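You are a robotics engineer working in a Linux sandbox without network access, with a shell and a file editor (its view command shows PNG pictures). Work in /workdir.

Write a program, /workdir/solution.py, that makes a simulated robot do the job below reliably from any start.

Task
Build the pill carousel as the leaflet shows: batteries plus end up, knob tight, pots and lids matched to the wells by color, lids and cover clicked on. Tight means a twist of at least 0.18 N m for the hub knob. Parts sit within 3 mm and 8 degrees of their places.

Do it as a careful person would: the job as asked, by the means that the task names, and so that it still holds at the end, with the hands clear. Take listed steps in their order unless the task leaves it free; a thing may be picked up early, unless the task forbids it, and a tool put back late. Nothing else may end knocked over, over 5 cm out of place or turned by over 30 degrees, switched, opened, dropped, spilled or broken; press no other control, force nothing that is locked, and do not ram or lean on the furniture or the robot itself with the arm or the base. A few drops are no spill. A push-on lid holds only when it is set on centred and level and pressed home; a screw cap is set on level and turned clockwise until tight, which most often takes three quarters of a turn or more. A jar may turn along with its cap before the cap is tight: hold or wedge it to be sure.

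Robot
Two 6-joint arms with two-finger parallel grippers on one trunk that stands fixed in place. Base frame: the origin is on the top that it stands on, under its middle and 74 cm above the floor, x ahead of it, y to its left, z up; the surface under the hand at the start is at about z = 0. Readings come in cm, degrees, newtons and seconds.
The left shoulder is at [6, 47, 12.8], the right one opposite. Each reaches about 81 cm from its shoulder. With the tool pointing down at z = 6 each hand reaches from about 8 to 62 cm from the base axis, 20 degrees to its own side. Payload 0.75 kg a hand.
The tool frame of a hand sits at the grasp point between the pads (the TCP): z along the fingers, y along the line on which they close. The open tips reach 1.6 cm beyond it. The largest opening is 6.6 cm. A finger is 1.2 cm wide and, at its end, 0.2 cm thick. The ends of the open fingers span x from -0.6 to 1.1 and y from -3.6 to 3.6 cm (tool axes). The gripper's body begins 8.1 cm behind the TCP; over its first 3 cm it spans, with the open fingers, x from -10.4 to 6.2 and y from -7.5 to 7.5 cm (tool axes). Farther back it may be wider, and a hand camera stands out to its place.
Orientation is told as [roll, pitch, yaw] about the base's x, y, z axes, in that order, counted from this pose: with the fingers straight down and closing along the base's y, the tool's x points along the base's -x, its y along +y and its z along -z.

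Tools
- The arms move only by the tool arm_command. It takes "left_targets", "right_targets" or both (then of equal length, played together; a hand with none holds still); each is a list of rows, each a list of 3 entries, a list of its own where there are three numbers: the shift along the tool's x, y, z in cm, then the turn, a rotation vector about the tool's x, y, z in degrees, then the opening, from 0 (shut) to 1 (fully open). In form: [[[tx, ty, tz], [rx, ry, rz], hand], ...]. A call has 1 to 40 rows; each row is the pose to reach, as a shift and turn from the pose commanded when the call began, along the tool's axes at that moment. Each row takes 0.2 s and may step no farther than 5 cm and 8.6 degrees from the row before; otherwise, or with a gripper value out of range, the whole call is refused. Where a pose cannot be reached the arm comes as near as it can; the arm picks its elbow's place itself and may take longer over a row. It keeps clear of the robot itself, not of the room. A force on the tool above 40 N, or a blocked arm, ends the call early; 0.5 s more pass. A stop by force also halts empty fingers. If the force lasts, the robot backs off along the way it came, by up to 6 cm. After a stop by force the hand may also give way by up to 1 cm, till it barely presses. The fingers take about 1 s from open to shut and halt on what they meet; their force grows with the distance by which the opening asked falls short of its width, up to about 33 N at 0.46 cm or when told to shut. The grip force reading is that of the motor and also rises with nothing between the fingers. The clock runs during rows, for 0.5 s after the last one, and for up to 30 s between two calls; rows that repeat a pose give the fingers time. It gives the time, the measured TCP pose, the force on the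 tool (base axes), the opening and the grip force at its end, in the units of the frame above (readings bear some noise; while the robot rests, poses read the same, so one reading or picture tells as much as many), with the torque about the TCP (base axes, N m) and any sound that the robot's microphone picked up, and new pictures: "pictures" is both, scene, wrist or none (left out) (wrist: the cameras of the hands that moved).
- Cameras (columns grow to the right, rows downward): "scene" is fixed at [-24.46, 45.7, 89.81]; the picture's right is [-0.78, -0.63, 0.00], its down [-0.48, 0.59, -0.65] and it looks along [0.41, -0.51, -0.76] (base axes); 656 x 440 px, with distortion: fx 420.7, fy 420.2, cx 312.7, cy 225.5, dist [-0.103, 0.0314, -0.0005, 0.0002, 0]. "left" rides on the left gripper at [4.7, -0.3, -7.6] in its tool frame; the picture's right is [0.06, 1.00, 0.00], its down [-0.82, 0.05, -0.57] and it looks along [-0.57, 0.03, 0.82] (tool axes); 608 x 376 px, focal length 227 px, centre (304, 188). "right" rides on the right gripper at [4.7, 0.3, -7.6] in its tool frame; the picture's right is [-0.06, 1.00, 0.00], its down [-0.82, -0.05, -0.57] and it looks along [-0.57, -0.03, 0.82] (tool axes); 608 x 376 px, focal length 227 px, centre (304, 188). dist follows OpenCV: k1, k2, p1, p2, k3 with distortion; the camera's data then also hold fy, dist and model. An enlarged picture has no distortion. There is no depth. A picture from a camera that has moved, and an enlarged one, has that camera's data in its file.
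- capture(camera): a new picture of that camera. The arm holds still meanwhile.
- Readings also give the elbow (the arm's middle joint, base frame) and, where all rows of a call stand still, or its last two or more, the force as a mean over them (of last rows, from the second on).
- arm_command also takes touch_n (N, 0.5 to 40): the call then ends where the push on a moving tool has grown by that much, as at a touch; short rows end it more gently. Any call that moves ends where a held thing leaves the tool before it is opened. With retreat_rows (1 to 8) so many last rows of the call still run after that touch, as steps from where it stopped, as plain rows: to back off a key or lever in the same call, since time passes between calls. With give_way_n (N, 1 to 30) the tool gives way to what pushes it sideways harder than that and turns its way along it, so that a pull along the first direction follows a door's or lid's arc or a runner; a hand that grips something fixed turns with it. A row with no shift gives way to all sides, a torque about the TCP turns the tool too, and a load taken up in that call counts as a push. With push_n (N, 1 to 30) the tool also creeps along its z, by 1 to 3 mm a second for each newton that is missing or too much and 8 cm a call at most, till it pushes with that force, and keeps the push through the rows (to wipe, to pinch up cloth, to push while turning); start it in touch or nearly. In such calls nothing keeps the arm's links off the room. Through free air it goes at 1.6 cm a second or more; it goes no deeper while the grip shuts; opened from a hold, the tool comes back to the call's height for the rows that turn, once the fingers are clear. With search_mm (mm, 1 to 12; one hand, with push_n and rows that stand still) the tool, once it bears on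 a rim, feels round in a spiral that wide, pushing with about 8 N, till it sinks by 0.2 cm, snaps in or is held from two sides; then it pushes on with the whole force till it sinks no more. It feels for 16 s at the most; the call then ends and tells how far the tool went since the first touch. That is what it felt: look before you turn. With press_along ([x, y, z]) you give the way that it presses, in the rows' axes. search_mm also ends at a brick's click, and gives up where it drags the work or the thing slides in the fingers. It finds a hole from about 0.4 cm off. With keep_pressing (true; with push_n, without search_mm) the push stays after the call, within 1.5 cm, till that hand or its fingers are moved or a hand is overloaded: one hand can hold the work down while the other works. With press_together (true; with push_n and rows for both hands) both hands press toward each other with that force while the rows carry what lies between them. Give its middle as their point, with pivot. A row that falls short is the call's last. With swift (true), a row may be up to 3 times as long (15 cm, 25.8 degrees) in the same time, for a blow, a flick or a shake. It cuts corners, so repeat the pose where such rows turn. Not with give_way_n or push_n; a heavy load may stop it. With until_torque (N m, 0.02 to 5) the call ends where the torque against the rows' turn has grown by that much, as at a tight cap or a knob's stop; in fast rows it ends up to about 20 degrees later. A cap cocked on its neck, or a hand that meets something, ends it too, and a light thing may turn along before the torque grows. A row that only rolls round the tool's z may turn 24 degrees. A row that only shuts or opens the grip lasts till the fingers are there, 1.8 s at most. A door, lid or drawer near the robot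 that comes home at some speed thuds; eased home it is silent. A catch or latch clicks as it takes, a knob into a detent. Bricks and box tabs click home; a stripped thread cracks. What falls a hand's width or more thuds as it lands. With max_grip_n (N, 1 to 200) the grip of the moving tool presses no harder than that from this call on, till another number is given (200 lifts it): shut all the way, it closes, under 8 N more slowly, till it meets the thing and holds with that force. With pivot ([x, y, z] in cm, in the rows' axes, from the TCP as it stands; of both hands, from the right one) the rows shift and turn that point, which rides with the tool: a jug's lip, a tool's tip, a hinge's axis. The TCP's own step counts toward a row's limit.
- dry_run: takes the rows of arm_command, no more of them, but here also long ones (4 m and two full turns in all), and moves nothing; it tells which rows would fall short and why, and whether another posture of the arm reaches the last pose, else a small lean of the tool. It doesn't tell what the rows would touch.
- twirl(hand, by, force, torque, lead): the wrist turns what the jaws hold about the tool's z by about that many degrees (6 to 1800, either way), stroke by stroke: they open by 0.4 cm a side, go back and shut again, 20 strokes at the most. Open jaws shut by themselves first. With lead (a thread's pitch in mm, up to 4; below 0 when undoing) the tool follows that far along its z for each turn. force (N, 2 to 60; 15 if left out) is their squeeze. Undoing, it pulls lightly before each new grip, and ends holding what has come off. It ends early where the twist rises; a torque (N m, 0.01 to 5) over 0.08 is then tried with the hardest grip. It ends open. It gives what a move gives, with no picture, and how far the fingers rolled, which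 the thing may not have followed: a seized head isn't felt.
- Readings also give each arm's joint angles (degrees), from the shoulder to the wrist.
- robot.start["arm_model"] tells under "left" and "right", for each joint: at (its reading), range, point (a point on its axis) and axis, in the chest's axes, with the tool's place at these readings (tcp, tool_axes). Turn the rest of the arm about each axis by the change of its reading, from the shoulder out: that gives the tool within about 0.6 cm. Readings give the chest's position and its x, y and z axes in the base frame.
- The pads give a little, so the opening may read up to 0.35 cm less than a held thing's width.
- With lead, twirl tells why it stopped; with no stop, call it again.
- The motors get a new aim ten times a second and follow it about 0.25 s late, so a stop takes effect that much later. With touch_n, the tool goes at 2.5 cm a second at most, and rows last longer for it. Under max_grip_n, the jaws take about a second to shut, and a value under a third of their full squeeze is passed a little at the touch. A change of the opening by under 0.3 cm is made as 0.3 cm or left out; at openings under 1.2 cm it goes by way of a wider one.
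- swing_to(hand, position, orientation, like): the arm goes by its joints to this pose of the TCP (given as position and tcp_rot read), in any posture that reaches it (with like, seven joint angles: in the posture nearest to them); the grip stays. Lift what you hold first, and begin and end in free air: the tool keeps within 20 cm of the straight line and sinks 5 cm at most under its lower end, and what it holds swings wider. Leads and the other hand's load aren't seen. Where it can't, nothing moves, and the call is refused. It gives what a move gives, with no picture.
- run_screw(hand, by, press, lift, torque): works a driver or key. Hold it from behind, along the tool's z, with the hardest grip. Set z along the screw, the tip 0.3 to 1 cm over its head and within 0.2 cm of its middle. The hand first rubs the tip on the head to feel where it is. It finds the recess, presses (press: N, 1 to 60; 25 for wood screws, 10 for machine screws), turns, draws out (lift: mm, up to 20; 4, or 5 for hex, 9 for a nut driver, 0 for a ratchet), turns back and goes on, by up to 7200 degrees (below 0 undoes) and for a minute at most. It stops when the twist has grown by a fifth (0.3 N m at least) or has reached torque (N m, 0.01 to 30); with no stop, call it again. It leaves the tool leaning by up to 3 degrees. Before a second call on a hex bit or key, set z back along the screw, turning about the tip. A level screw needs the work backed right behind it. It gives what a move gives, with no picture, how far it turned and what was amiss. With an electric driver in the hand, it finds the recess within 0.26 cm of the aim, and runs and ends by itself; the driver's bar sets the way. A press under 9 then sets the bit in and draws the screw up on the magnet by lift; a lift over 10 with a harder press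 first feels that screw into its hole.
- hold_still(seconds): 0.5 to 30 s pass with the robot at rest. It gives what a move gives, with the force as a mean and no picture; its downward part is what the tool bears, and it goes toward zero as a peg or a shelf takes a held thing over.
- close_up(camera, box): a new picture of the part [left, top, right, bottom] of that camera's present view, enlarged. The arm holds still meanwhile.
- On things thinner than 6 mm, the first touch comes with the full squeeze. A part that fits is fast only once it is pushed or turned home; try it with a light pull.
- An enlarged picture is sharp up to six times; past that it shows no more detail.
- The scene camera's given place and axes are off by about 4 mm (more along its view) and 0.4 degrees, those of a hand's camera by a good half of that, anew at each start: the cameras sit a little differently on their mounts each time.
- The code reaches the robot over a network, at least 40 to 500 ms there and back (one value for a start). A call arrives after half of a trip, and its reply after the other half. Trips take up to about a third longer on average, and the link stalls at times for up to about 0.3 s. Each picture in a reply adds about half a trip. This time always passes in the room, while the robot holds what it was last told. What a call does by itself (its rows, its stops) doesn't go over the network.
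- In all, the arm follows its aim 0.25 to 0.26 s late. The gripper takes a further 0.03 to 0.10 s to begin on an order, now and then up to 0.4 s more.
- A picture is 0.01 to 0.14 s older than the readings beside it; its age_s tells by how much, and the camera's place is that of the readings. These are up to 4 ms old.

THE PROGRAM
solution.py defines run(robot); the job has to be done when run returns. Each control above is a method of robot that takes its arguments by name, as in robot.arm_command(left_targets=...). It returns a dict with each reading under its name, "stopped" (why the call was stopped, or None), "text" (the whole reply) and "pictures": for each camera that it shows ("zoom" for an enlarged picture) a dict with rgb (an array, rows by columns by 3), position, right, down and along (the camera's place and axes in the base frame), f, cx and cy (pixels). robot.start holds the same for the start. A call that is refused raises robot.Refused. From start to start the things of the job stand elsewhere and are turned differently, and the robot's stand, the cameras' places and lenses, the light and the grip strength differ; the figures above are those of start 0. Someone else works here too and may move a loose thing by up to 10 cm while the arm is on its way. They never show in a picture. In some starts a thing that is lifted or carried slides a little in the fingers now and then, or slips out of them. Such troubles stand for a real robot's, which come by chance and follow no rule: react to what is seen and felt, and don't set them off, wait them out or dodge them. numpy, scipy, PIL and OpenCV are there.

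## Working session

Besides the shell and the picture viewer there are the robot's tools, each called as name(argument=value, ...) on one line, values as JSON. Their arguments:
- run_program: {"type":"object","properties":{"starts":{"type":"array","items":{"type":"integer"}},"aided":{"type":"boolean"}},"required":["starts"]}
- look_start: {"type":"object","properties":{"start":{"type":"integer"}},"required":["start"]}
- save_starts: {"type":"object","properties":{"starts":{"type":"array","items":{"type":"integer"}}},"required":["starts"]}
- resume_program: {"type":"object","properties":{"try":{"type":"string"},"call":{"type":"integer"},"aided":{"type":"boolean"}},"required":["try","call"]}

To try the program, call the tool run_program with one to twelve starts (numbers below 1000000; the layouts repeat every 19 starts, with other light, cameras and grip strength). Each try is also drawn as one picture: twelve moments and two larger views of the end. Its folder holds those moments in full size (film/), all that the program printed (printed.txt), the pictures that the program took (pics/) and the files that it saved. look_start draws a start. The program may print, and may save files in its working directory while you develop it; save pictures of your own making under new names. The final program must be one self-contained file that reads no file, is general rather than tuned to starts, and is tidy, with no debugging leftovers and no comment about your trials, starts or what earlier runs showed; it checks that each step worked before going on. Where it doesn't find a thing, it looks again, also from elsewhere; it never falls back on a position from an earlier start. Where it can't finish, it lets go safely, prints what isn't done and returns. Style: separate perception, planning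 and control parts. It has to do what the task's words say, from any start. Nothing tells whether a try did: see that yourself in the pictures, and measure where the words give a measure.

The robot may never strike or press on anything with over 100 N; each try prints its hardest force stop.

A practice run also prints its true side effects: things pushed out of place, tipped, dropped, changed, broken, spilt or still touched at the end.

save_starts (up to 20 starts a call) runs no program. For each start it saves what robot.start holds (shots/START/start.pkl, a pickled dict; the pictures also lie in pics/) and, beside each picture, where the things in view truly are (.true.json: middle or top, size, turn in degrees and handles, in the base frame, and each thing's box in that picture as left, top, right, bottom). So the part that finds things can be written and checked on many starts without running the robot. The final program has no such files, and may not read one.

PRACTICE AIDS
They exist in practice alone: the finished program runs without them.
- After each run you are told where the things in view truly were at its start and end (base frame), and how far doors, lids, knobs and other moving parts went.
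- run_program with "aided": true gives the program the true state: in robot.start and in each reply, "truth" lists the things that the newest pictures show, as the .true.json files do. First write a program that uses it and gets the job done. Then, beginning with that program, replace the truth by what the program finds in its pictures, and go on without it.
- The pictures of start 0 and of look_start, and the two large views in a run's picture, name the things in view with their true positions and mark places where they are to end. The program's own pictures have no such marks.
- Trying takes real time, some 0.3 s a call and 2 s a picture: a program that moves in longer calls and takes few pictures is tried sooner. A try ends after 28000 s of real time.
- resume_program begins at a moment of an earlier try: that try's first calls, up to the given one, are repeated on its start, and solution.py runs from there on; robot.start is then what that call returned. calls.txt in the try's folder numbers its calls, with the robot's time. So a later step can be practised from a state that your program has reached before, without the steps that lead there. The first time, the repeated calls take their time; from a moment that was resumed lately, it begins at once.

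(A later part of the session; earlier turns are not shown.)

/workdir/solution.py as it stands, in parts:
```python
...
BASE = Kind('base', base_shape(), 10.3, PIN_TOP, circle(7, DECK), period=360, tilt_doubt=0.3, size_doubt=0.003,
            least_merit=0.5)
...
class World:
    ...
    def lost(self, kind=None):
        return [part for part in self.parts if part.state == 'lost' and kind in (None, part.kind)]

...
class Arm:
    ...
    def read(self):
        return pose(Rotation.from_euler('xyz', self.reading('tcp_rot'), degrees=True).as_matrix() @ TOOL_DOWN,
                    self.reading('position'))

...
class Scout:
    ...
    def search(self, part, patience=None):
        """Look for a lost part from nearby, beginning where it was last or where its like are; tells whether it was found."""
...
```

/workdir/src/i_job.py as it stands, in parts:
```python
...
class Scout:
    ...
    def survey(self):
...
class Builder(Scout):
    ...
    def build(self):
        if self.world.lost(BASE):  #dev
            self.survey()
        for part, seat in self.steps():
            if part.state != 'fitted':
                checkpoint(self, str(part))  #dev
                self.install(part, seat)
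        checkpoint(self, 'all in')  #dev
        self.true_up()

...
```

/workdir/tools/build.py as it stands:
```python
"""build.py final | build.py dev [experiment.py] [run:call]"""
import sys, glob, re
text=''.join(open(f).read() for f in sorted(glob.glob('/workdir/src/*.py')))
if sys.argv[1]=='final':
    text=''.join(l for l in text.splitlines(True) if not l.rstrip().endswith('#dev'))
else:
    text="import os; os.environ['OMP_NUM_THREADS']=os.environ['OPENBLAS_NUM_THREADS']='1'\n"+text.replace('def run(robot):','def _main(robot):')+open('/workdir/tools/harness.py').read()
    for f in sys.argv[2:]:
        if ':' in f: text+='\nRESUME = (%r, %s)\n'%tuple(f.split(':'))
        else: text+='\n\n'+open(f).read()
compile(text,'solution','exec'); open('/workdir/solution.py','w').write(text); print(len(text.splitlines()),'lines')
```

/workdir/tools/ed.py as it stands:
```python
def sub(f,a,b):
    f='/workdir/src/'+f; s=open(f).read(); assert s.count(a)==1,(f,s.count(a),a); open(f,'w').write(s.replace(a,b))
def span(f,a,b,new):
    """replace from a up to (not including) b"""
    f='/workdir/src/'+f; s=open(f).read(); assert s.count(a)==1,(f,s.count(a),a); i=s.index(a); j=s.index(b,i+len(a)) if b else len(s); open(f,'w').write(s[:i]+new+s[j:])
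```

```bash
cd /workdir && cp -r src bak/src_12 && python tools/build.py final && cat tools/build.py | head -40 && python - <<'E'
import ast,re,collections
src=open('/workdir/solution.py').read()
tree=ast.parse(src)
names=collections.Counter(re.findall(r'[A-Za-z_][A-Za-z_0-9]*',src))
defs=set()
for n in ast.walk(tree):
    if isinstance(n,(ast.FunctionDef,ast.ClassDef)): defs.add(n.name)
    if isinstance(n,ast.Name) and isinstance(n.ctx,ast.Store): defs.add(n.id)
    if isinstance(n,ast.Attribute) and isinstance(n.ctx,ast.Store): defs.add(n.attr)
    if isinstance(n,ast.arg): defs.add(n.arg)
    if isinstance(n,(ast.Import,ast.ImportFrom)):
        for a in n.names: defs.add((a.asname or a.name).split('.')[0])
print('single use:',sorted(d for d in defs if names[d]==1))
# unused locals/args per function
for f in ast.walk(tree):
    if isinstance(f,ast.FunctionDef):
        st={n.id for n in ast.walk(f) if isinstance(n,ast.Name) and isinstance(n.ctx,ast.Store)}|{a.arg for a in f.args.args}
        ld={n.id for n in ast.walk(f) if isinstance(n,ast.Name) and isinstance(n.ctx,ast.Load)}
        u=st-ld-{'_','self'}
        if u: print('unused in',f.name,u)
L=src.split('\n'); print(len(L),'lines; >120:',sum(len(l)>120 for l in L),'>130:',sum(len(l)>130 for l in L),'>140:',sum(len(l)>140 for l in L),'max',max(map(len,L)))
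print([l for l in L if re.search(r'#dev|note\(|checkpoint|truth|open\(|pickle|print\(',l)])
E
sed -n 1,206p src/a_geometry.py
```

```text
import contextlib
import itertools
import math
import re
from dataclasses import dataclass

import cv2
import numpy as np
from scipy.optimize import linear_sum_assignment
from scipy.spatial import ConvexHull
from scipy.spatial.transform import Rotation

# ======================================================================================
# Geometry. Lengths are in cm, angles in degrees, poses are 4 x 4 matrices.
# ======================================================================================

UP = np.array([0.0, 0.0, 1.0])
UPRIGHT = np.eye(4)
TOOL_DOWN = np.diag([-1.0, 1.0, -1.0])


def pose(rotation=None, position=None):
    matrix = np.eye(4)
    if rotation is not None:
        matrix[:3, :3] = rotation
    if position is not None:
        matrix[:3, 3] = position
    return matrix


def inverse(frame):
    return pose(frame[:3, :3].T, -frame[:3, :3].T @ frame[:3, 3])


def carry(frame, points):
    return np.asarray(points, float) @ frame[:3, :3].T + frame[:3, 3]


def turn(vector):
    return Rotation.from_rotvec(vector, degrees=True).as_matrix()


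def turn_vector(rotation):
    return Rotation.from_matrix(rotation).as_rotvec(degrees=True)


def turn_between(a, b):
    """The smallest rotation that takes direction a to direction b."""
    axis = np.cross(a, b)
    size = np.linalg.norm(axis)
    if size < 1e-9:
        return np.eye(3) if a @ b > 0 else turn([180, 0, 0])
    return turn(axis / size * math.degrees(math.atan2(size, a @ b)))


def standing(x, y, z=0.0, yaw=0.0):
    return pose(turn([0, 0, yaw]), [x, y, z])


def shifted(frame, shift):
    return pose(frame[:3, :3], frame[:3, 3] + shift)


def spun(frame, angle):
    """A pose turned about the upright through its origin."""
    return pose(turn([0, 0, angle]) @ frame[:3, :3], frame[:3, 3])


def heading(vector):
    return math.degrees(math.atan2(vector[1], vector[0]))


def is_lying(frame):
    return abs(frame[2, 2]) < 0.7


def yaw_of(frame):
    return heading(frame[:3, 2 if is_lying(frame) else 0])


def tilt_of(frame):
    return angle_between(frame[:3, 2], UP)


def angle_between(a, b):
    return math.degrees(math.atan2(np.linalg.norm(np.cross(a, b)), np.dot(a, b)))


def wrap(angle, period=360.0):
    return (angle + period / 2) % period - period / 2


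def unit(vector):
    return vector / np.linalg.norm(vector, axis=-1, keepdims=True)


def distance(a, b):
    """How far apart two poses are, seen from above."""
    return float(np.linalg.norm(a[:2, 3] - b[:2, 3]))


def angle_apart(a, b):
    return float(np.linalg.norm(turn_vector(b[:3, :3] @ a[:3, :3].T)))


def between(a, b, share):
    return pose(turn(share * turn_vector(b[:3, :3] @ a[:3, :3].T)) @ a[:3, :3], a[:3, 3] + share * (b[:3, 3] - a[:3, 3]))


def steps_between(a, b, stride, swing=8.0):
    """Poses in a straight line after a, up to and with b, no more than `stride` cm and `swing` degrees apart."""
    count = max(1, math.ceil(max(np.linalg.norm(b[:3, 3] - a[:3, 3]) / stride, angle_apart(a, b) / swing)))
    return [between(a, b, k / count) for k in range(1, count + 1)]


class Shape:
    """A part as upright tubes and convex blocks, with the edges that show in a picture."""

    def __init__(self):
        self.rings, self.walls, self.lines, self.tubes, self.hulls = [], [], [], [], []

    def ring(self, radius, z, at=(0, 0)):
        self.rings.append((*at, radius, z))
        return self

    def wall(self, radius, low, high, at=(0, 0)):
        self.walls.append((*at, radius, low, high))
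        return self

    def line(self, a, b):
        self.lines.append((np.array(a, float), np.array(b, float)))
        return self

    def solid_tube(self, inner, outer, low, high, at=(0, 0)):
        self.tubes.append((*at, inner, outer, low, high))
        return self

    def solid_hull(self, corners):
        self.hulls.append(np.unique(ConvexHull(corners).equations.round(6), axis=0))
        return self

    def solid_box(self, low, high):
        return self.solid_hull(list(itertools.product(*zip(low, high))))

    def tube(self, inner, outer, low, high, at=(0, 0)):
        self.solid_tube(inner, outer, low, high, at).wall(outer, low, high, at)
        self.ring(outer, low, at).ring(outer, high, at)
        return self.ring(inner, high, at) if inner else self

    def box(self, low, high):
        corners = list(itertools.product(*zip(low, high)))
        for a, b in itertools.combinations(corners, 2):
            if sum(i != j for i, j in zip(a, b)) == 1:
                self.line(a, b)
        return self.solid_box(low, high)

    def edges(self, eye, step):
        """Points along the edges, about a step apart, and the edges' directions there."""
        points, directions = [], []
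        for x, y, radius, z in self.rings:
            a = np.linspace(0, 2 * np.pi, max(12, int(2 * np.pi * radius / step)), endpoint=False)
            points.append(np.c_[x + radius * np.cos(a), y + radius * np.sin(a), np.full(len(a), z)])
            directions.append(np.c_[-np.sin(a), np.cos(a), np.zeros(len(a))])
        lines = list(self.lines)
        for x, y, radius, low, high in self.walls:
            away = math.hypot(eye[0] - x, eye[1] - y)
            for side in (-1, 1) if away > 1.3 * radius else ():
                a = math.atan2(eye[1] - y, eye[0] - x) + side * math.acos(radius / away)
                foot = np.array([x + radius * math.cos(a), y + radius * math.sin(a), 0])
                lines.append((foot + low * UP, foot + high * UP))
        for a, b in lines:
            count = max(1, int(np.linalg.norm(b - a) / step))
            points.append(a + np.outer((np.arange(count) + 0.5) / count, b - a))
            directions.append(np.tile(unit(b - a), (count, 1)))
        return np.vstack(points), np.vstack(directions)

    def hides(self, points, eye, margin=-0.02):
        """Which points the solids, grown by the margin, hide from the eye."""
        rays = eye - points
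        rays[np.abs(rays) < 1e-9] = 1e-9
        hidden = np.zeros(len(points), bool)
        for x, y, inner, outer, low, high in self.tubes:
            ends = (np.array([[low - margin], [high + margin]]) - points[:, 2]) / rays[:, 2]
            first, last = np.clip(ends.min(0), 0, 1), np.clip(ends.max(0), 0, 1)
            start, way = points[:, :2] - (x, y), rays[:, :2]
            nearest = np.clip(-(start * way).sum(1) / (way * way).sum(1), first, last)
            away = [np.linalg.norm(start + way * t[:, None], axis=1) for t in (nearest, first, last)]
            hidden |= (last > first) & (away[0] < outer + margin) & (np.maximum(away[1], away[2]) > inner - margin)
        for planes in self.hulls:
            slope = rays @ planes[:, :3].T + 1e-12
            crossing = (margin - points @ planes[:, :3].T - planes[:, 3]) / slope
            hidden |= np.where(slope > 0, crossing, 1).min(1, initial=1) > np.where(slope < 0, crossing, 0).max(1, initial=0)
        return hidden

    def distances(self, points):
        """How far the points are from the solids; below zero inside them."""
        nearest = np.full(len(points), np.inf)
        for x, y, inner, outer, low, high in self.tubes:
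            away = np.hypot(points[:, 0] - x, points[:, 1] - y)
            across = np.maximum(away - outer, inner - away) if inner else away - outer
            along = np.maximum(points[:, 2] - high, low - points[:, 2])
            outside = np.hypot(np.maximum(across, 0), np.maximum(along, 0))
            nearest = np.minimum(nearest, outside + np.minimum(np.maximum(across, along), 0))
        for planes in self.hulls:
            nearest = np.minimum(nearest, (points @ planes[:, :3].T + planes[:, 3]).max(1))
        return nearestTraceback (most recent call last):
  File "/workdir/tools/build.py", line 11, in <module>
    compile(text,'solution','exec'); open('/workdir/solution.py','w').write(text); print(len(text.splitlines()),'lines')
    ~~~~~~~^^^^^^^^^^^^^^^^^^^^^^^^
  File "solution", line 2119
    for part, seat in self.steps():
                                   ^
IndentationError: unindent does not match any outer indentation level
```

```bash
cd /workdir && cat src/d_fit.py src/e_belief.py
```

```text
# ======================================================================================
# Perception: fitting a shape's edges to a picture.
# ======================================================================================

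TABLE_DEPTH, TABLE_SIDE = 72.0, 72.0
VAGUE, RESTING, FIRM = (6, 6, 6, 2, 2, 2), (1.5, 1.5, 4, 1.5, 1.5, 0.4), (0.6, 0.6, 2, 0.3, 0.3, 0.15)


class View:
    """A picture without distortion, and the camera that took it."""

    def __init__(self, picture, source=None, gap=None):
        self.source, self.gap = source, gap
        self.rgb = np.ascontiguousarray(picture['rgb'])
        self.f, self.centre = picture['f'], np.array([picture['cx'], picture['cy']])
        self.height, self.width = self.rgb.shape[:2]
        axes = np.array([picture['right'], picture['down'], picture['along']], float).T
        self.read_camera = pose(Rotation.from_matrix(axes).as_matrix(), picture['position'])
        self.camera = self.read_camera
        self.lab = cv2.cvtColor(self.rgb.astype(np.float32) / 255, cv2.COLOR_RGB2Lab)
        self.smooth = cv2.GaussianBlur(self.lab, (0, 0), 0.8)
        self.blockers = []
        self._edge_maps = {}

    @property
    def eye(self):
        return self.camera[:3, 3]

    def project(self, points):
        local = carry(inverse(self.camera), points)
        return self.centre + self.f * local[..., :2] / np.maximum(local[..., 2:], 0.1)

    def rays(self, pixels):
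        flat = (np.asarray(pixels, float) - self.centre) / self.f
        return np.concatenate([flat, np.ones_like(flat[..., :1])], -1) @ self.camera[:3, :3].T

    def on_level(self, pixels, z):
        rays = self.rays(pixels)
        return self.eye + rays * (z - self.eye[2]) / np.minimum(rays[..., 2:], -1e-3)

    def inside(self, pixels, border=2):
        return np.all((pixels > border) & (pixels < np.array([self.width, self.height]) - border), -1)

    def pixel_size(self, point):
        return max(carry(inverse(self.camera), point)[2], 1.0) / self.f

    def sample(self, image, pixels):
        grid = (np.asarray(pixels) - 0.5).astype(np.float32).reshape(len(pixels), -1, 2)
        values = cv2.remap(image, grid, None, cv2.INTER_LINEAR, borderMode=cv2.BORDER_REPLICATE)
        return values.reshape(*np.shape(pixels)[:-1], *image.shape[2:])

    def shows(self, points, others=()):
        """Which points lie in the picture and behind none of the (shape, pose) pairs."""
        seen = self.inside(self.project(points))
        for shape, frame in itertools.chain(self.blockers, others):
            if seen.any():
                back = inverse(frame)
                seen[seen] = ~shape.hides(carry(back, points[seen]), carry(back, self.eye), 0.08)
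        return seen

    def edge_maps(self, scale):
        """For each of eight directions, how strong an edge runs that way within `scale` pixels."""
        if scale not in self._edge_maps:
            small = cv2.resize(self.lab, None, fx=1 / scale, fy=1 / scale, interpolation=cv2.INTER_AREA)
            small = cv2.GaussianBlur(small, (0, 0), 0.6)
            gx, gy = (cv2.Sobel(small, cv2.CV_32F, *order) / 8 for order in ((1, 0), (0, 1)))
            xx, yy, xy = (gx * gx).sum(2), (gy * gy).sum(2), (gx * gy).sum(2)
            power = np.sqrt((xx - yy) ** 2 + 4 * xy ** 2)
            normal = 0.5 * np.arctan2(2 * xy, xx - yy)
            strength = power / (power + 9)
            maps = [strength * np.exp(4 * (np.cos(2 * (normal - k * np.pi / 8)) - 1)) for k in range(8)]
            maps = [cv2.GaussianBlur(m.astype(np.float32), (0, 0), 0.7) for m in maps]
            maps = [m - 0.7 * cv2.blur(m, (11, 11)) for m in maps]
            self._edge_maps[scale] = np.pad(np.array(maps), ((0, 0), (1, 1), (1, 1)))
        return self._edge_maps[scale]

    def edge_strength(self, x, y, depth, directions, scale):
        """The edge maps at points that are given in the camera's axes."""
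        maps, zoom = self.edge_maps(scale), np.float32(self.f / scale) / np.maximum(depth, np.float32(0.1))
        columns = np.clip(np.float32(self.centre[0] / scale + 1) + x * zoom, 0, maps.shape[2] - 1).astype(np.int32)
        rows = np.clip(np.float32(self.centre[1] / scale + 1) + y * zoom, 0, maps.shape[1] - 1).astype(np.int32)
        return maps[directions, rows, columns]

    def has_edges(self, points, pixels):
        """Which points are in sight and have a fair share of edges within so many pixels."""
        strong = (self.edge_maps(2).max(0) > 0.2).astype(np.float32)
        size = int(pixels * 1.3) | 1
        near = cv2.blur(strong, (size, size)) * size
        return self.shows(points) & (self.sample(near, self.project(points) / 2 + 1) > 2.5)


class Fit:
    """A pose, the share of the shape's visible edges that the picture bears out, and the pose's information."""

    def __init__(self, frame, support=0.0, count=0, information=None):
        self.pose, self.support, self.count, self.information = frame, support, count, information


def visible_edges(view, shape, frame, others=(), spacing=4.0):
    """The shape's edge points that the view shows, their pixels and the edges' normals in the picture."""
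    eye = carry(inverse(frame), view.eye)
    local, along = shape.edges(eye, max(spacing * view.pixel_size(frame[:3, 3]), 0.05))
    keep = ~shape.hides(local, eye)
    keep[keep] = view.shows(carry(frame, local[keep]), others)
    local, along = local[keep], along[keep]
    pixels = view.project(carry(frame, local))
    tangents = unit(view.project(carry(frame, local + 0.01 * along)) - pixels + 1e-12)
    return local, pixels, np.c_[-tangents[:, 1], tangents[:, 0]]


def edge_candidates(view, pixels, normals, reach):
    """Along each normal: where edges of that direction lie and how much each one counts."""
    steps = np.arange(-reach - 1, reach + 1.01, 0.5)
    line = pixels[:, None] + steps[None, :, None] * normals[:, None]
    aside = np.c_[normals[:, 1], -normals[:, 0]][:, None]
    left, middle, right = (view.sample(view.smooth, line + k * aside) for k in (-1.2, 0, 1.2))
    profile = (left + middle + right) / 3
    across = np.linalg.norm(profile[:, 2:] - profile[:, :-2], axis=2)
    along = np.linalg.norm(right - left, axis=2)[:, 1:-1] / 2.4
    before, peak, after = across[:, :-2], across[:, 1:-1], across[:, 2:]
    is_edge = (peak > before) & (peak >= after) & (peak > 1.0) & (along[:, 1:-1] < 0.5 * peak + 0.3)
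    offsets = steps[2:-2] + 0.25 * (before - after) / np.minimum(before - 2 * peak + after, -1e-6)
    return np.where(is_edge, offsets, 0), is_edge * peak ** 2 / (peak ** 2 + 6)


def refine(view, shape, frame, slack, others=(), reach=5.0, prior=None):
    """Pull the shape's edges onto the picture's.

    `slack` holds the standard deviations (three turns, three shifts, base axes) of the pose about `prior`.
    """
    prior = frame if prior is None else prior
    stiffness = np.diag(1 / np.square(slack))
    support, count, information = 0.0, 0, np.zeros((6, 6))
    grain = max(1.0, 0.025 / view.pixel_size(frame[:3, 3]))
    for width in grain * np.geomspace(reach / 2, 0.6, 6):
        local, pixels, normals = visible_edges(view, shape, frame, others)
        count = len(local)
        if count < 10:
            return Fit(frame)
        offsets, weights = edge_candidates(view, pixels, normals, math.ceil(3 * width))
        for _ in range(3):
            points = carry(frame, local)
            now = view.project(points)
            misses = offsets - ((now - pixels) * normals).sum(1)[:, None]
            likely = weights * np.exp(-0.5 * (misses / width) ** 2)
            total = likely.sum(1)
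            miss = (likely * misses).sum(1) / np.maximum(total, 1e-9)
            trust = weights.max(1) * total / (total + 0.15)
            pull = np.stack([((view.project(points + 1e-3 * axis) - now) * normals).sum(1) for axis in np.eye(3)], 1) / 1e-3
            jacobian = np.c_[np.radians(np.cross(points - frame[:3, 3], pull)), pull]
            information = jacobian.T @ (jacobian * trust[:, None]) / (1 + width) ** 2
            strain = np.r_[turn_vector(frame[:3, :3] @ prior[:3, :3].T), frame[:3, 3] - prior[:3, 3]]
            step = np.linalg.solve(information + stiffness,
                                   jacobian.T @ (trust * miss) / (1 + width) ** 2 - stiffness @ strain)
            frame = pose(turn(step[:3]) @ frame[:3, :3], frame[:3, 3] + step[3:])
        support = float((weights * np.exp(-0.5 * (misses / (0.9 * grain)) ** 2)).max(1).mean())
    return Fit(frame, support, count, information)


def sweep(view, shape, frame, radius, others=(), keep=3):
    """The best matches of the shape within `radius` cm of its pose, across the line of sight."""
    middle = frame[:3, 3]
    sight = unit(middle - view.eye)
    span = np.linalg.norm(middle - view.eye)
    pixel = view.pixel_size(middle)
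    scale = int(np.clip(round(radius / pixel / 25), 1, 4))
    local, pixels, normals = visible_edges(view, shape, frame, others, 2.5 * scale)
    if len(local) < 10:
        return []
    chosen = np.linspace(0, len(local) - 1, min(len(local), 250)).astype(int)
    bins = np.round(np.arctan2(normals[chosen, 1], normals[chosen, 0]) * 8 / np.pi).astype(int) % 8
    side = unit(np.cross(view.camera[:3, 1], sight))
    steps = np.arange(-radius, radius + 1e-6, scale * pixel)
    grid = np.stack(np.meshgrid(steps, steps), -1).reshape(-1, 2)
    swings = turn(np.degrees(grid / span) @ np.array([side, np.cross(sight, side)]))
    seen = (view.camera[:3, :3].T @ swings).astype(np.float32) @ (carry(frame, local[chosen]) - view.eye).T.astype(np.float32)
    scores = view.edge_strength(seen[:, 0], seen[:, 1], seen[:, 2], bins, scale).mean(1).reshape(len(steps), len(steps))
    peaks = np.flatnonzero(scores >= cv2.dilate(scores, np.ones((5, 5))))
    best = peaks[np.argsort(-scores.flat[peaks])[:keep]]
    return [(scores.flat[k], pose(swings[k] @ frame[:3, :3], view.eye + swings[k] @ (middle - view.eye)), scale)
            for k in best]


def match(view, shape, frames, radius, slack, others=()):
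    """The best fit of the shape within `radius` cm of any of these poses."""
    starts = sorted(((*start, frame) for frame in frames for start in sweep(view, shape, frame, radius, others)),
                    key=lambda start: -start[0])
    fits = [polish(view, shape, start, scale, slack, others, frame) for score, start, scale, frame in starts[:3]
            if score > 0.7 * starts[0][0]]
    return max(fits, key=lambda fit: fit.support, default=Fit(frames[0]))


def polish(view, shape, frame, scale, slack, others=(), prior=None):
    prior = frame if prior is None else prior
    rough = refine(view, shape, frame, slack, others, 2.5 * scale + 2, prior)
    return refine(view, shape, rough.pose, slack, others, 3.0, prior)


def verify(view, shape, frame, others=(), strays=(), margin=0.07):
    """A fit that keeps close to the pose unless a free one is better by the margin, and whether it did keep close.

    If neither is good, free ones are also begun from the stray poses; these must be better by twice the margin.
    """
    firm = match(view, shape, [frame], 0.5, FIRM, others)
    free = polish(view, shape, firm.pose, 1, VAGUE, others)
    if len(strays) and max(firm.support, free.support) < 0.55:
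        stray = match(view, shape, strays, 1.0, VAGUE, others)
        free = stray if stray.support > max(firm.support + 2 * margin, free.support) else free
    note('     verify firm', firm.support, 'free', free.support)  #dev
    return (free, False) if free.support > firm.support + margin else (firm, True)


def share_in_sight(view, shape, frame, others=()):
    """How much shows of those edges that face the camera."""
    eye = carry(inverse(frame), view.eye)
    local, _ = shape.edges(eye, 0.5)
    return float(view.shows(carry(frame, local[~shape.hides(local, eye)]), others).mean())


def comb(view, kind, attitude, is_free, keep):
    """The best matches of a resting part anywhere on the free table."""
    tile, period = max(8.0, 1.5 * kind.radius), 360 if is_lying(attitude) else kind.period or 1
    found = []
    for x, y in itertools.product(np.arange(tile / 2, TABLE_DEPTH, tile), np.arange(tile / 2 - TABLE_SIDE, TABLE_SIDE, tile)):
        middle = np.array([x, y, attitude[2, 3]])
        pixel = view.pixel_size(middle)
        if not 8 < kind.radius / pixel < view.width or not view.inside(view.project(middle), -0.7 * tile / pixel):
            continue
        scale = int(np.clip(kind.radius / pixel / 15, 2, 5))
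        steps = np.arange(-tile / 2, tile / 2, scale * pixel)
        shifts = np.c_[np.stack(np.meshgrid(steps, steps), -1).reshape(-1, 2), np.zeros(len(steps) ** 2)]
        likely = is_free(middle + shifts) & view.has_edges(middle + shifts + UP * kind.height / 2, kind.radius / pixel)
        for yaw in np.arange(0, period, max(3.0, min(12.0, 60 * scale * pixel / kind.radius))) if likely.any() else ():
            frame = standing(x, y, 0, yaw) @ attitude
            if kind is LEAFLET and (abs(wrap(yaw)) > 45 or x < 30):
                continue
            scores = np.zeros((len(steps), len(steps)), np.float32)
            scores.flat[likely] = match_scores(view, kind.shape, frame, shifts[likely], scale)
            peaks = np.flatnonzero((scores >= cv2.dilate(scores, np.ones((7, 7)))) & (scores > 0.12))
            found += [(scores.flat[k], shifted(frame, shifts[k]), scale) for k in peaks[np.argsort(-scores.flat[peaks])[:3]]]
    best = []
    for _, frame, scale in sorted(found, key=lambda match: -match[0]):
        if len(best) < keep and all(distance(frame, other) > 1.5 or abs(wrap(yaw_of(frame) - yaw_of(other))) > 25 for other, _ in best):
            best.append((frame, scale))
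    return best


def match_scores(view, shape, frame, shifts, scale):
    """How well the picture's edges match the shape's, for each shift of its pose."""
    eye = carry(inverse(frame), view.eye)
    local, along = shape.edges(eye, 2.5 * scale * view.pixel_size(frame[:3, 3]))
    chosen = np.flatnonzero(~shape.hides(local, eye))
    chosen = chosen[::1 + len(chosen) // 100]
    if not len(chosen):
        return 0
    points = carry(frame, local[chosen])
    tangents = view.project(points + 0.01 * along[chosen] @ frame[:3, :3].T) - view.project(points)
    bins = np.round(np.arctan2(tangents[:, 0], -tangents[:, 1]) * 8 / np.pi).astype(int) % 8
    seen = (shifts @ view.camera[:3, :3]).astype(np.float32)[:, None] + carry(inverse(view.camera), points).astype(np.float32)
    return view.edge_strength(seen[..., 0], seen[..., 1], seen[..., 2], bins, scale).mean(1)


def tint(view, points):
    """Hue, saturation and brightness of the more colourful half of these points, or None if there are too few."""
    if len(points) < 4:
        return None
    rgb = view.sample(view.rgb, view.project(points)).astype(np.float32) / 255
    saturation = np.ptp(rgb, axis=1) / (rgb.max(1) + 0.1)
    middle = np.median(rgb[saturation >= np.median(saturation)], axis=0)
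    return cv2.cvtColor(middle[None, None], cv2.COLOR_RGB2HSV)[0, 0]


def skin_tint(view, kind, frame, others=()):
    """The tint of what shows of a part, taken a little inside its outline."""
    skin = kind.skin[~kind.shape.hides(kind.skin, carry(inverse(frame), view.eye))]
    skin = skin[view.shows(carry(frame, skin), others)]
    return tint(view, carry(frame, skin * [0.8, 0.8, 1]))


# ======================================================================================
# Perception: one Kalman filter for the arms' errors, the cameras' mounts and the parts' places.
# ======================================================================================

GATE = 7.0


class Belief:
    """An arm's state is its joints' offsets and sag and its camera's turn and shift; a part's is x, y, yaw."""

    ARM_DOUBT = [1.0, 1.0, 1.0, 2.5, 2.5, 4.0] + [0, 0.3, 0.3, 0, 0.8, 0] + [0.2] * 3 + [0.17] * 3
    SCENE_DOUBT = [0.35] * 3 + [0.5] * 3

    def __init__(self):
        self.mean, self.spread, self.slots = np.zeros(0), np.zeros((0, 0)), {}
        for hand in SIDES:
            self.reset(hand, np.zeros(len(self.ARM_DOUBT)), self.ARM_DOUBT)
        self.reset('scene', np.zeros(6), self.SCENE_DOUBT)

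    def reset(self, key, mean, doubt):
        if key not in self.slots:
            self.slots[key] = np.arange(len(mean)) + len(self.mean)
            self.mean, self.spread = np.pad(self.mean, (0, len(mean))), np.pad(self.spread, (0, len(mean)))
        slot = self.slots[key]
        self.mean[slot] = mean
        self.spread[slot] = self.spread[:, slot] = 0
        self.loosen(key, doubt)

    def loosen(self, key, doubt):
        self.spread[self.slots[key], self.slots[key]] += np.square(doubt)

    def state(self, key):
        return self.mean[self.slots[key]]

    def joint_error(self, hand, joints):
        state = self.state(hand)
        return state[:6] + state[6:12] * gravity_load(hand, joints)

    def true_tool(self, hand, read):
        joints = joints_for(hand, read)
        return tool_at(hand, joints + self.joint_error(hand, joints)) @ inverse(tool_at(hand, joints)) @ read

    def read_joints(self, hand, tool):
        joints = joints_for(hand, tool)
        return joints - self.joint_error(hand, joints)

    def mount(self, hand):
        state = self.state(hand)
        return pose(turn(state[12:15]) @ MOUNTS[hand][:3, :3], MOUNTS[hand][:3, 3] + state[15:])

    def camera(self, source, read_camera):
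        if source in SIDES:
            return self.true_tool(source, read_camera @ inverse(MOUNTS[source])) @ self.mount(source)
        state = self.state(source)
        return pose(turn(state[:3]) @ read_camera[:3, :3], read_camera[:3, 3] + state[3:])

    def place(self, part, frame, doubt=1.0, carrier=None):
        """Start afresh on a part that rests at this pose; from now on it moves with its carrier, if it has one."""
        frame = inverse(self.pose_of(carrier)) @ frame if carrier else frame
        part.carrier, part.attitude = carrier, inverse(standing(*frame[:2, 3], 0, yaw_of(frame))) @ frame
        self.reset(part, [*frame[:2, 3], yaw_of(frame)], [doubt, doubt, 10 * doubt])

    def pose_of(self, part):
        x, y, yaw = self.state(part)
        return (self.pose_of(part.carrier) if part.carrier else UPRIGHT) @ standing(x, y, 0, yaw) @ part.attitude

    def unsettle(self, part, shift):
        """Allow that a part's stack has shifted by about so much, and that its members have moved within their play."""
        for member in part.stack:
            self.loosen(member, [0.03, 0.03, 0.8] if member.carrier else [shift, shift, 0.15 + shift])

    def update(self, keys, expect, fit, noise):
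        """Take in a fitted pose unless it is too surprising; returns by how many deviations it was."""
        def miss():
            expected = expect()
            return np.r_[turn_vector(fit.pose[:3, :3] @ expected[:3, :3].T), fit.pose[:3, 3] - expected[:3, 3]]

        residual, jacobian = miss(), np.zeros((6, len(self.mean)))
        for index in np.concatenate([self.slots[key] for key in keys]):
            self.mean[index] += 1e-3
            jacobian[:, index] = (residual - miss()) / 1e-3
            self.mean[index] -= 1e-3
        noise = noise + 4 * np.linalg.inv(fit.information + 1e-5 * np.eye(6))
        weight = np.linalg.inv(jacobian @ self.spread @ jacobian.T + noise)
        surprise = math.sqrt(residual @ weight @ residual)
        if surprise < GATE:
            gain = self.spread @ jacobian.T @ weight / max(1.0, surprise / 4) ** 2
            self.mean += gain @ residual
            self.spread -= gain @ jacobian @ self.spread
            self.spread = (self.spread + self.spread.T) / 2
        return surprise

    def see(self, view, part, fit):
        """Take in a resting part's fit in a view; returns how surprising it was."""
        sight = fit.pose[:3, 3] - view.eye
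        noise = np.diag([part.kind.tilt_doubt ** 2] * 3 + [0.02 ** 2] * 3)
        noise[3:, 3:] += np.outer(sight, sight) * part.kind.size_doubt ** 2
        assumed = view.camera
        return self.update((view.source, *part.stack), lambda: assumed @ inverse(
            self.camera(view.source, view.read_camera)) @ self.pose_of(part), fit, noise)
```

```bash
cd /workdir/tools && cat > /tmp/e.py <<'E'
from ed import *
sub('i_job.py',"""        if self.world.lost(BASE):  #dev
            self.survey()
""","""        if not self.world.lost(BASE): self.survey = lambda: None  #dev
        self.survey()
""")
E
PYTHONPATH=.:$PYTHONPATH python /tmp/e.py; cd /workdir; python tools/build.py final && cat tools/build.py && cat > tools/lint.py <<'E'
import ast,re,collections
src=open('/workdir/solution.py').read()
tree=ast.parse(src)
names=collections.Counter(re.findall(r'[A-Za-z_][A-Za-z_0-9]*',src))
defs=set()
for n in ast.walk(tree):
    if isinstance(n,(ast.FunctionDef,ast.ClassDef)): defs.add(n.name)
    if isinstance(n,ast.Name) and isinstance(n.ctx,ast.Store): defs.add(n.id)
    if isinstance(n,ast.Attribute) and isinstance(n.ctx,ast.Store): defs.add(n.attr)
    if isinstance(n,ast.arg): defs.add(n.arg)
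    if isinstance(n,(ast.Import,ast.ImportFrom)):
        for a in n.names: defs.add((a.asname or a.name).split('.')[0])
print('single use:',sorted(d for d in defs if names[d]==1))
import builtins
print('undefined:',{n.id for n in ast.walk(tree) if isinstance(n,ast.Name) and n.id not in defs and not hasattr(builtins,n.id)}-{h.name for h in ast.walk(tree) if isinstance(h,ast.ExceptHandler)})
for f in ast.walk(tree):
    if isinstance(f,ast.FunctionDef):
        st={n.id for n in ast.walk(f) if isinstance(n,ast.Name) and isinstance(n.ctx,ast.Store)}|{a.arg for a in f.args.args}|{h.name for h in ast.walk(f) if isinstance(h,ast.ExceptHandler) and h.name}
        ld={n.id for n in ast.walk(f) if isinstance(n,ast.Name) and isinstance(n.ctx,ast.Load)}
        u=st-ld-{'_','self'}
        if u: print('unused in',f.name,u)
L=src.split('\n'); print(len(L),'lines; >120:',sum(len(l)>120 for l in L),'>130:',sum(len(l)>130 for l in L),'>140:',sum(len(l)>140 for l in L),'max',max(map(len,L)))
print([l for l in L if re.search(r'#dev|note\(|checkpoint|truth|open\(|pickle|print\(',l)])
E
python tools/lint.py; head -30 solution.py
```

```text
2156 lines
"""build.py final | build.py dev [experiment.py] [run:call]"""
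import sys, glob, re
text=''.join(open(f).read() for f in sorted(glob.glob('/workdir/src/*.py')))
if sys.argv[1]=='final':
    text=''.join(l for l in text.splitlines(True) if not l.rstrip().endswith('#dev'))
else:
    text="import os; os.environ['OMP_NUM_THREADS']=os.environ['OPENBLAS_NUM_THREADS']='1'\n"+text.replace('def run(robot):','def _main(robot):')+open('/workdir/tools/harness.py').read()
    for f in sys.argv[2:]:
        if ':' in f: text+='\nRESUME = (%r, %s)\n'%tuple(f.split(':'))
        else: text+='\n\n'+open(f).read()
compile(text,'solution','exec'); open('/workdir/solution.py','w').write(text); print(len(text.splitlines()),'lines')
single use: ['__str__', 'on_level', 'run', 'turn_between']
undefined: set()
unused in sweep {'pixels'}
unused in install {'mishap'}
2157 lines; >120: 64 >130: 20 >140: 3 max 146
["        print('The carousel is built.')", '        print(f\'Stopped: {trouble}. Not fitted: {", ".join(left) or "nothing"}.\')']
import contextlib
import itertools
import math
import re
from dataclasses import dataclass

import cv2
import numpy as np
from scipy.optimize import linear_sum_assignment
from scipy.spatial import ConvexHull
from scipy.spatial.transform import Rotation

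# ======================================================================================
# Geometry. Lengths are in cm, angles in degrees, poses are 4 x 4 matrices.
# ======================================================================================

UP = np.array([0.0, 0.0, 1.0])
UPRIGHT = np.eye(4)
TOOL_DOWN = np.diag([-1.0, 1.0, -1.0])


def pose(rotation=None, position=None):
    matrix = np.eye(4)
    if rotation is not None:
        matrix[:3, :3] = rotation
    if position is not None:
        matrix[:3, 3] = position
    return matrix
```

```bash
cd /workdir && grep -ln "on_level\|turn_between" tools/*.py exp/*.py; for f in src/*.py; do awk -v f=$(basename $f) 'length($0)>120 && $0 !~ /#dev$/ {print f":"NR":"$0}' $f; done
```

```text
tools/d2.py
a_geometry.py:107:    return pose(turn(share * turn_vector(b[:3, :3] @ a[:3, :3].T)) @ a[:3, :3], a[:3, 3] + share * (b[:3, 3] - a[:3, 3]))
a_geometry.py:192:            hidden |= np.where(slope > 0, crossing, 1).min(1, initial=1) > np.where(slope < 0, crossing, 0).max(1, initial=0)
b_robot.py:52:    rise = math.atan2(out, wrist[2]) - math.acos(np.clip((upper ** 2 + span ** 2 - FOREARM ** 2) / (2 * upper * span), -1, 1))
b_robot.py:81:    wedge = np.array([[0.9, 0, 1.95], [-0.2, 0, 1.95], [0.9, 0.3, 1.95], [-0.2, 0.3, 1.95], [1.9, 0.3, -3], [1.9, 2.6, -3],
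b_robot.py:119:KEEP_OUT = Shape().solid_tube(0, 11.05, 0, 8.55, shoulder('left')[:2]).solid_tube(0, 11.05, 0, 8.55, shoulder('right')[:2])
c_parts.py:89:POT = Kind('pot', Shape().solid_tube(1.58, 1.87, 0, 3.38).solid_tube(0, 1.8, 0, 0.3).wall(1.87, 0.5, 3.38).ring(1.87, 3.38)
c_parts.py:92:LID = Kind('lid', capped(2.22, 0.95, 2.09, 1.25).ring(2.22, 0.82), 2.25, 1.25, np.r_[circle(1.85, 1.25), circle(2.22, 0.5)],
c_parts.py:94:LEAFLET = Kind('leaflet', leaflet_shape(), 28.0, 26.0, np.array([[15 * s, y, 26 * s] for s in (0.2, 0.5, 0.8) for y in range(-18, 19, 4)]),
d_fit.py:151:            pull = np.stack([((view.project(points + 1e-3 * axis) - now) * normals).sum(1) for axis in np.eye(3)], 1) / 1e-3
d_fit.py:178:    seen = (view.camera[:3, :3].T @ swings).astype(np.float32) @ (carry(frame, local[chosen]) - view.eye).T.astype(np.float32)
d_fit.py:226:    for x, y in itertools.product(np.arange(tile / 2, TABLE_DEPTH, tile), np.arange(tile / 2 - TABLE_SIDE, TABLE_SIDE, tile)):
d_fit.py:242:            found += [(scores.flat[k], shifted(frame, shifts[k]), scale) for k in peaks[np.argsort(-scores.flat[peaks])[:3]]]
d_fit.py:245:        if len(best) < keep and all(distance(frame, other) > 1.5 or abs(wrap(yaw_of(frame) - yaw_of(other))) > 25 for other, _ in best):
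d_fit.py:261:    seen = (shifts @ view.camera[:3, :3]).astype(np.float32)[:, None] + carry(inverse(view.camera), points).astype(np.float32)
f_sight.py:44:    return np.linalg.norm(offset[:2, 3]) < 0.28 and abs(offset[2, 3]) < 0.3 + 0.8 / kind.radius and tilt_of(offset) < 6 and not turned
f_sight.py:49:    """A part between a hand's fingers, with its pose in the axes of that hand's camera as it was gripped and as last seen."""
f_sight.py:149:        likely = fit.support > 0.42 and fit.count > 25 and discord(part, [skin_tint(view, part.kind, fit.pose, others)]) < 1.5
f_sight.py:159:            if part.kind.radius > 15 * view.pixel_size(frame[:3, 3]) and share_in_sight(view, part.kind.shape, frame, others) > 0.8:
f_sight.py:183:                chosen = sorted(chosen + list(self.candidates(self.correct(view), kind, attitude)), key=lambda found: -found[0])
f_sight.py:213:        shift = min(range(7), key=lambda k: sum(min(colour_cost(seen[(i + k) % 7], colour), 4) for i, colour in enumerate(COLOURS)))
g_plan.py:94:    return np.r_[circle(kind.radius, 0, count=int(8 + 4 * kind.radius)), circle(kind.radius, top, count=12), [[0, 0, 0]]]
g_plan.py:149:        return [self.grasp_at(way.hand, part.kind, grip_pose(part.kind, point, yaw_of(frame) + yaw, way), obstacles) for yaw in yaws]
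g_plan.py:155:        return cheapest(self.grasp_at(hand, part.kind, spun(goal, yaw) @ inverse(held), obstacles) for yaw in np.arange(0, 360, step))
g_plan.py:165:        options = [(take, hand) for hand in SIDES for lean in leans for take in self.grasps(part, frame, Way(hand, lean))]
g_plan.py:170:        return [(take, hand) for take, hand in self.takes(part, frame, STEEP_LEANS) if take.tool[:3, 2] @ frame[:3, 2] < 0]
g_plan.py:173:        """The cheapest move that leaves a part, held so, on the free table; if it lies, then where it can be stood up from."""
g_plan.py:175:        for spot, yaw in itertools.product(self.free_spots(part, hand, count=12), range(0, 360, 45 if is_lying(attitude) else 360)):
g_plan.py:187:        """The move for a part that is in the hand already: to its goal if that can be, else to where it can be gripped anew."""
g_plan.py:195:        """The next move that gets a lying part on its foot; it may first have to be laid where the hand has room to lean."""
g_plan.py:199:            best = cheapest([Move(), *(self.aside(hand, part, inverse(take.tool) @ start, attitude, take) for take, hand in takes[:4])])
g_plan.py:237:        merit = (np.minimum(room, 4) + 0.3 * np.minimum(high, 8) - 0.5 * np.maximum(spans - 49, 0).sum(0) - 0.3 * np.maximum(22 - spans, 0).sum(0)
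g_plan.py:241:            if room[k] > 1.2 and len(spots) < count and all(np.linalg.norm(grid[k] - spot[:3, 3]) > 4 for spot in spots):
g_plan.py:242:                spots.append(standing(*grid[k], 0.5 * (bearing(hands[0], pose(None, grid[k])) + bearing(hands[-1], pose(None, grid[k]))) + 90))
g_plan.py:247:        """Hands and their poses for looking at a place from two sides, and then at the table around it, the nearest first."""
g_plan.py:260:        """Tool poses from start to goal. The hand doesn't swing round while it leans steeply, for the wrist could flip."""
g_plan.py:261:        eased = [pose(pointing(tool_yaw(tool), 20), tool[:3, 3] + 3 * UP) for tool in (start, goal) if lean_of(tool) > 40]
g_plan.py:270:        obstacles = [(KEEP_OUT, UPRIGHT), *self.obstacles((start[:3, 3] + goal[:3, 3]) / 2, distance(start, goal) / 2 + 30)]
g_plan.py:274:            spare = (self.room(np.vstack([carry(tool, points) for tool in path]), obstacles).reshape(len(path), -1) - needs).min(1)
g_plan.py:277:            cramped = max(0, 15 - min(distance(tool, pose(None, shoulder(hand))) for tool in path[len(path) // 3:-len(path) // 3]))
g_plan.py:288:        """A path that rises to a height, crosses and comes down; it bulges by `bow` times its length, or curves about the shoulder."""
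g_plan.py:291:        bearings, twists = [bearing(hand, tool) for tool in (start, goal)], [twist_of(hand, tool) for tool in (start, goal)]
g_plan.py:301:            path.append(pose(axes, [*place[:2], max(height, min(ends[:, 2]) if height > min(ends[:, 2]) else straight[2])]))
h_control.py:82:        return {f'{self.hand}_targets': [[shift.tolist(), vector.tolist(), min(self.opening / WIDEST, 1.0)] for shift, vector in rows]}
h_control.py:87:        return 'fall short' not in self.link.call('dry_run', **self.targets([(move[:3, 3], turn_vector(move[:3, :3]))]))['text']
h_control.py:127:        lengths = [max(np.linalg.norm(b[:3, 3] - a[:3, 3]), pace * angle_apart(a, b) / 7.5, 1e-6) for a, b in zip(path, path[1:])]
h_control.py:172:            reach = np.array([self.point_at(self.dipped(there + step, point, target[2]), point) - self.point_at(there, point)
h_control.py:187:        sink = np.array([self.point_at(joints - step / 2, point)[2] - self.point_at(joints + step / 2, point)[2] for step in np.eye(6)])
h_control.py:189:        start, goal = joints_for(self.hand, self.aim), self.still(joints) + bend + np.clip(bend / 0.3, -1, 1) * self.band(joints)
i_job.py:7:VIEWPOINTS = ((48, -60, 0), (44, -10, 10), (32, -10, 10), (26, 10, 0), (14, 40, -10), (14, 0, 0), (14, -80, 0), (21, -80, 0),
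i_job.py:62:        """Look at a large part with the hand rolled either way; that tells how far the camera is from the hand's axis."""
i_job.py:78:            views[hand] = [self.view_from(hand, around(hand, radius, angle, 25, lean)) for radius, angle, lean in VIEWPOINTS]
i_job.py:81:        for part, order in ((world.base, [view for pair in zip(left, right) for view in pair]), (world.wheel, left[::-1] + right)):
i_job.py:95:        """Look for a lost part from nearby, beginning where it was last or where its like are; tells whether it was found."""
i_job.py:98:        hints = [other for other in known if other is part] or [other for other in known if other.kind is part.kind] or known
i_job.py:140:    """`move` is the move under way; `setbacks` counts the mishaps with its part, `mishaps` those since it was gripped."""
i_job.py:173:            yield world.pots[colour], Seat(wheel, standing(*WELLS[colour], WELL_FLOOR), 1.6, WELL_RIM - WELL_FLOOR, 0.08, (wheel,))
i_job.py:175:            yield world.lids[colour], Seat(world.pots[colour], standing(0, 0, 2.5), 1.3, 0.9, 0.06, (wheel, world.pots[colour]))
i_job.py:185:        gone += eyes.missing(eyes.correct(view), [other for other in world.parts if other.state == 'loose' and other is not part])
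i_job.py:317:            joints = arm.dipped(world.belief.read_joints(arm.hand, self.tool_for(goal, seat.mouth)), self.foot, goal[2, 3] + seat.mouth + 0.3)
i_job.py:330:        """Lower the held part; tells whether it gets below this level, as far as its kind can without a push or a turn."""
i_job.py:339:        """Press ever harder with the shut fingers on the middle of a part that has been set on, until it is heard to snap."""
i_job.py:471:            self.move = self.planner.onward(self.move.hand, part, world.held_pose(), world.seat_pose(seat), self.mishaps > 2)
i_job.py:510:            unseen = [part for part in unseen if not self.eyes.observe(view, part, 1.0, yaws=(-6, 0, 6) if part.kind is WHEEL else (0,))]
i_job.py:522:            self.arm.slide(hub @ standing(0, 0, 0, angle + math.copysign(1, angle)) @ inverse(hub) @ self.arm.tool, pace=0.2)
```

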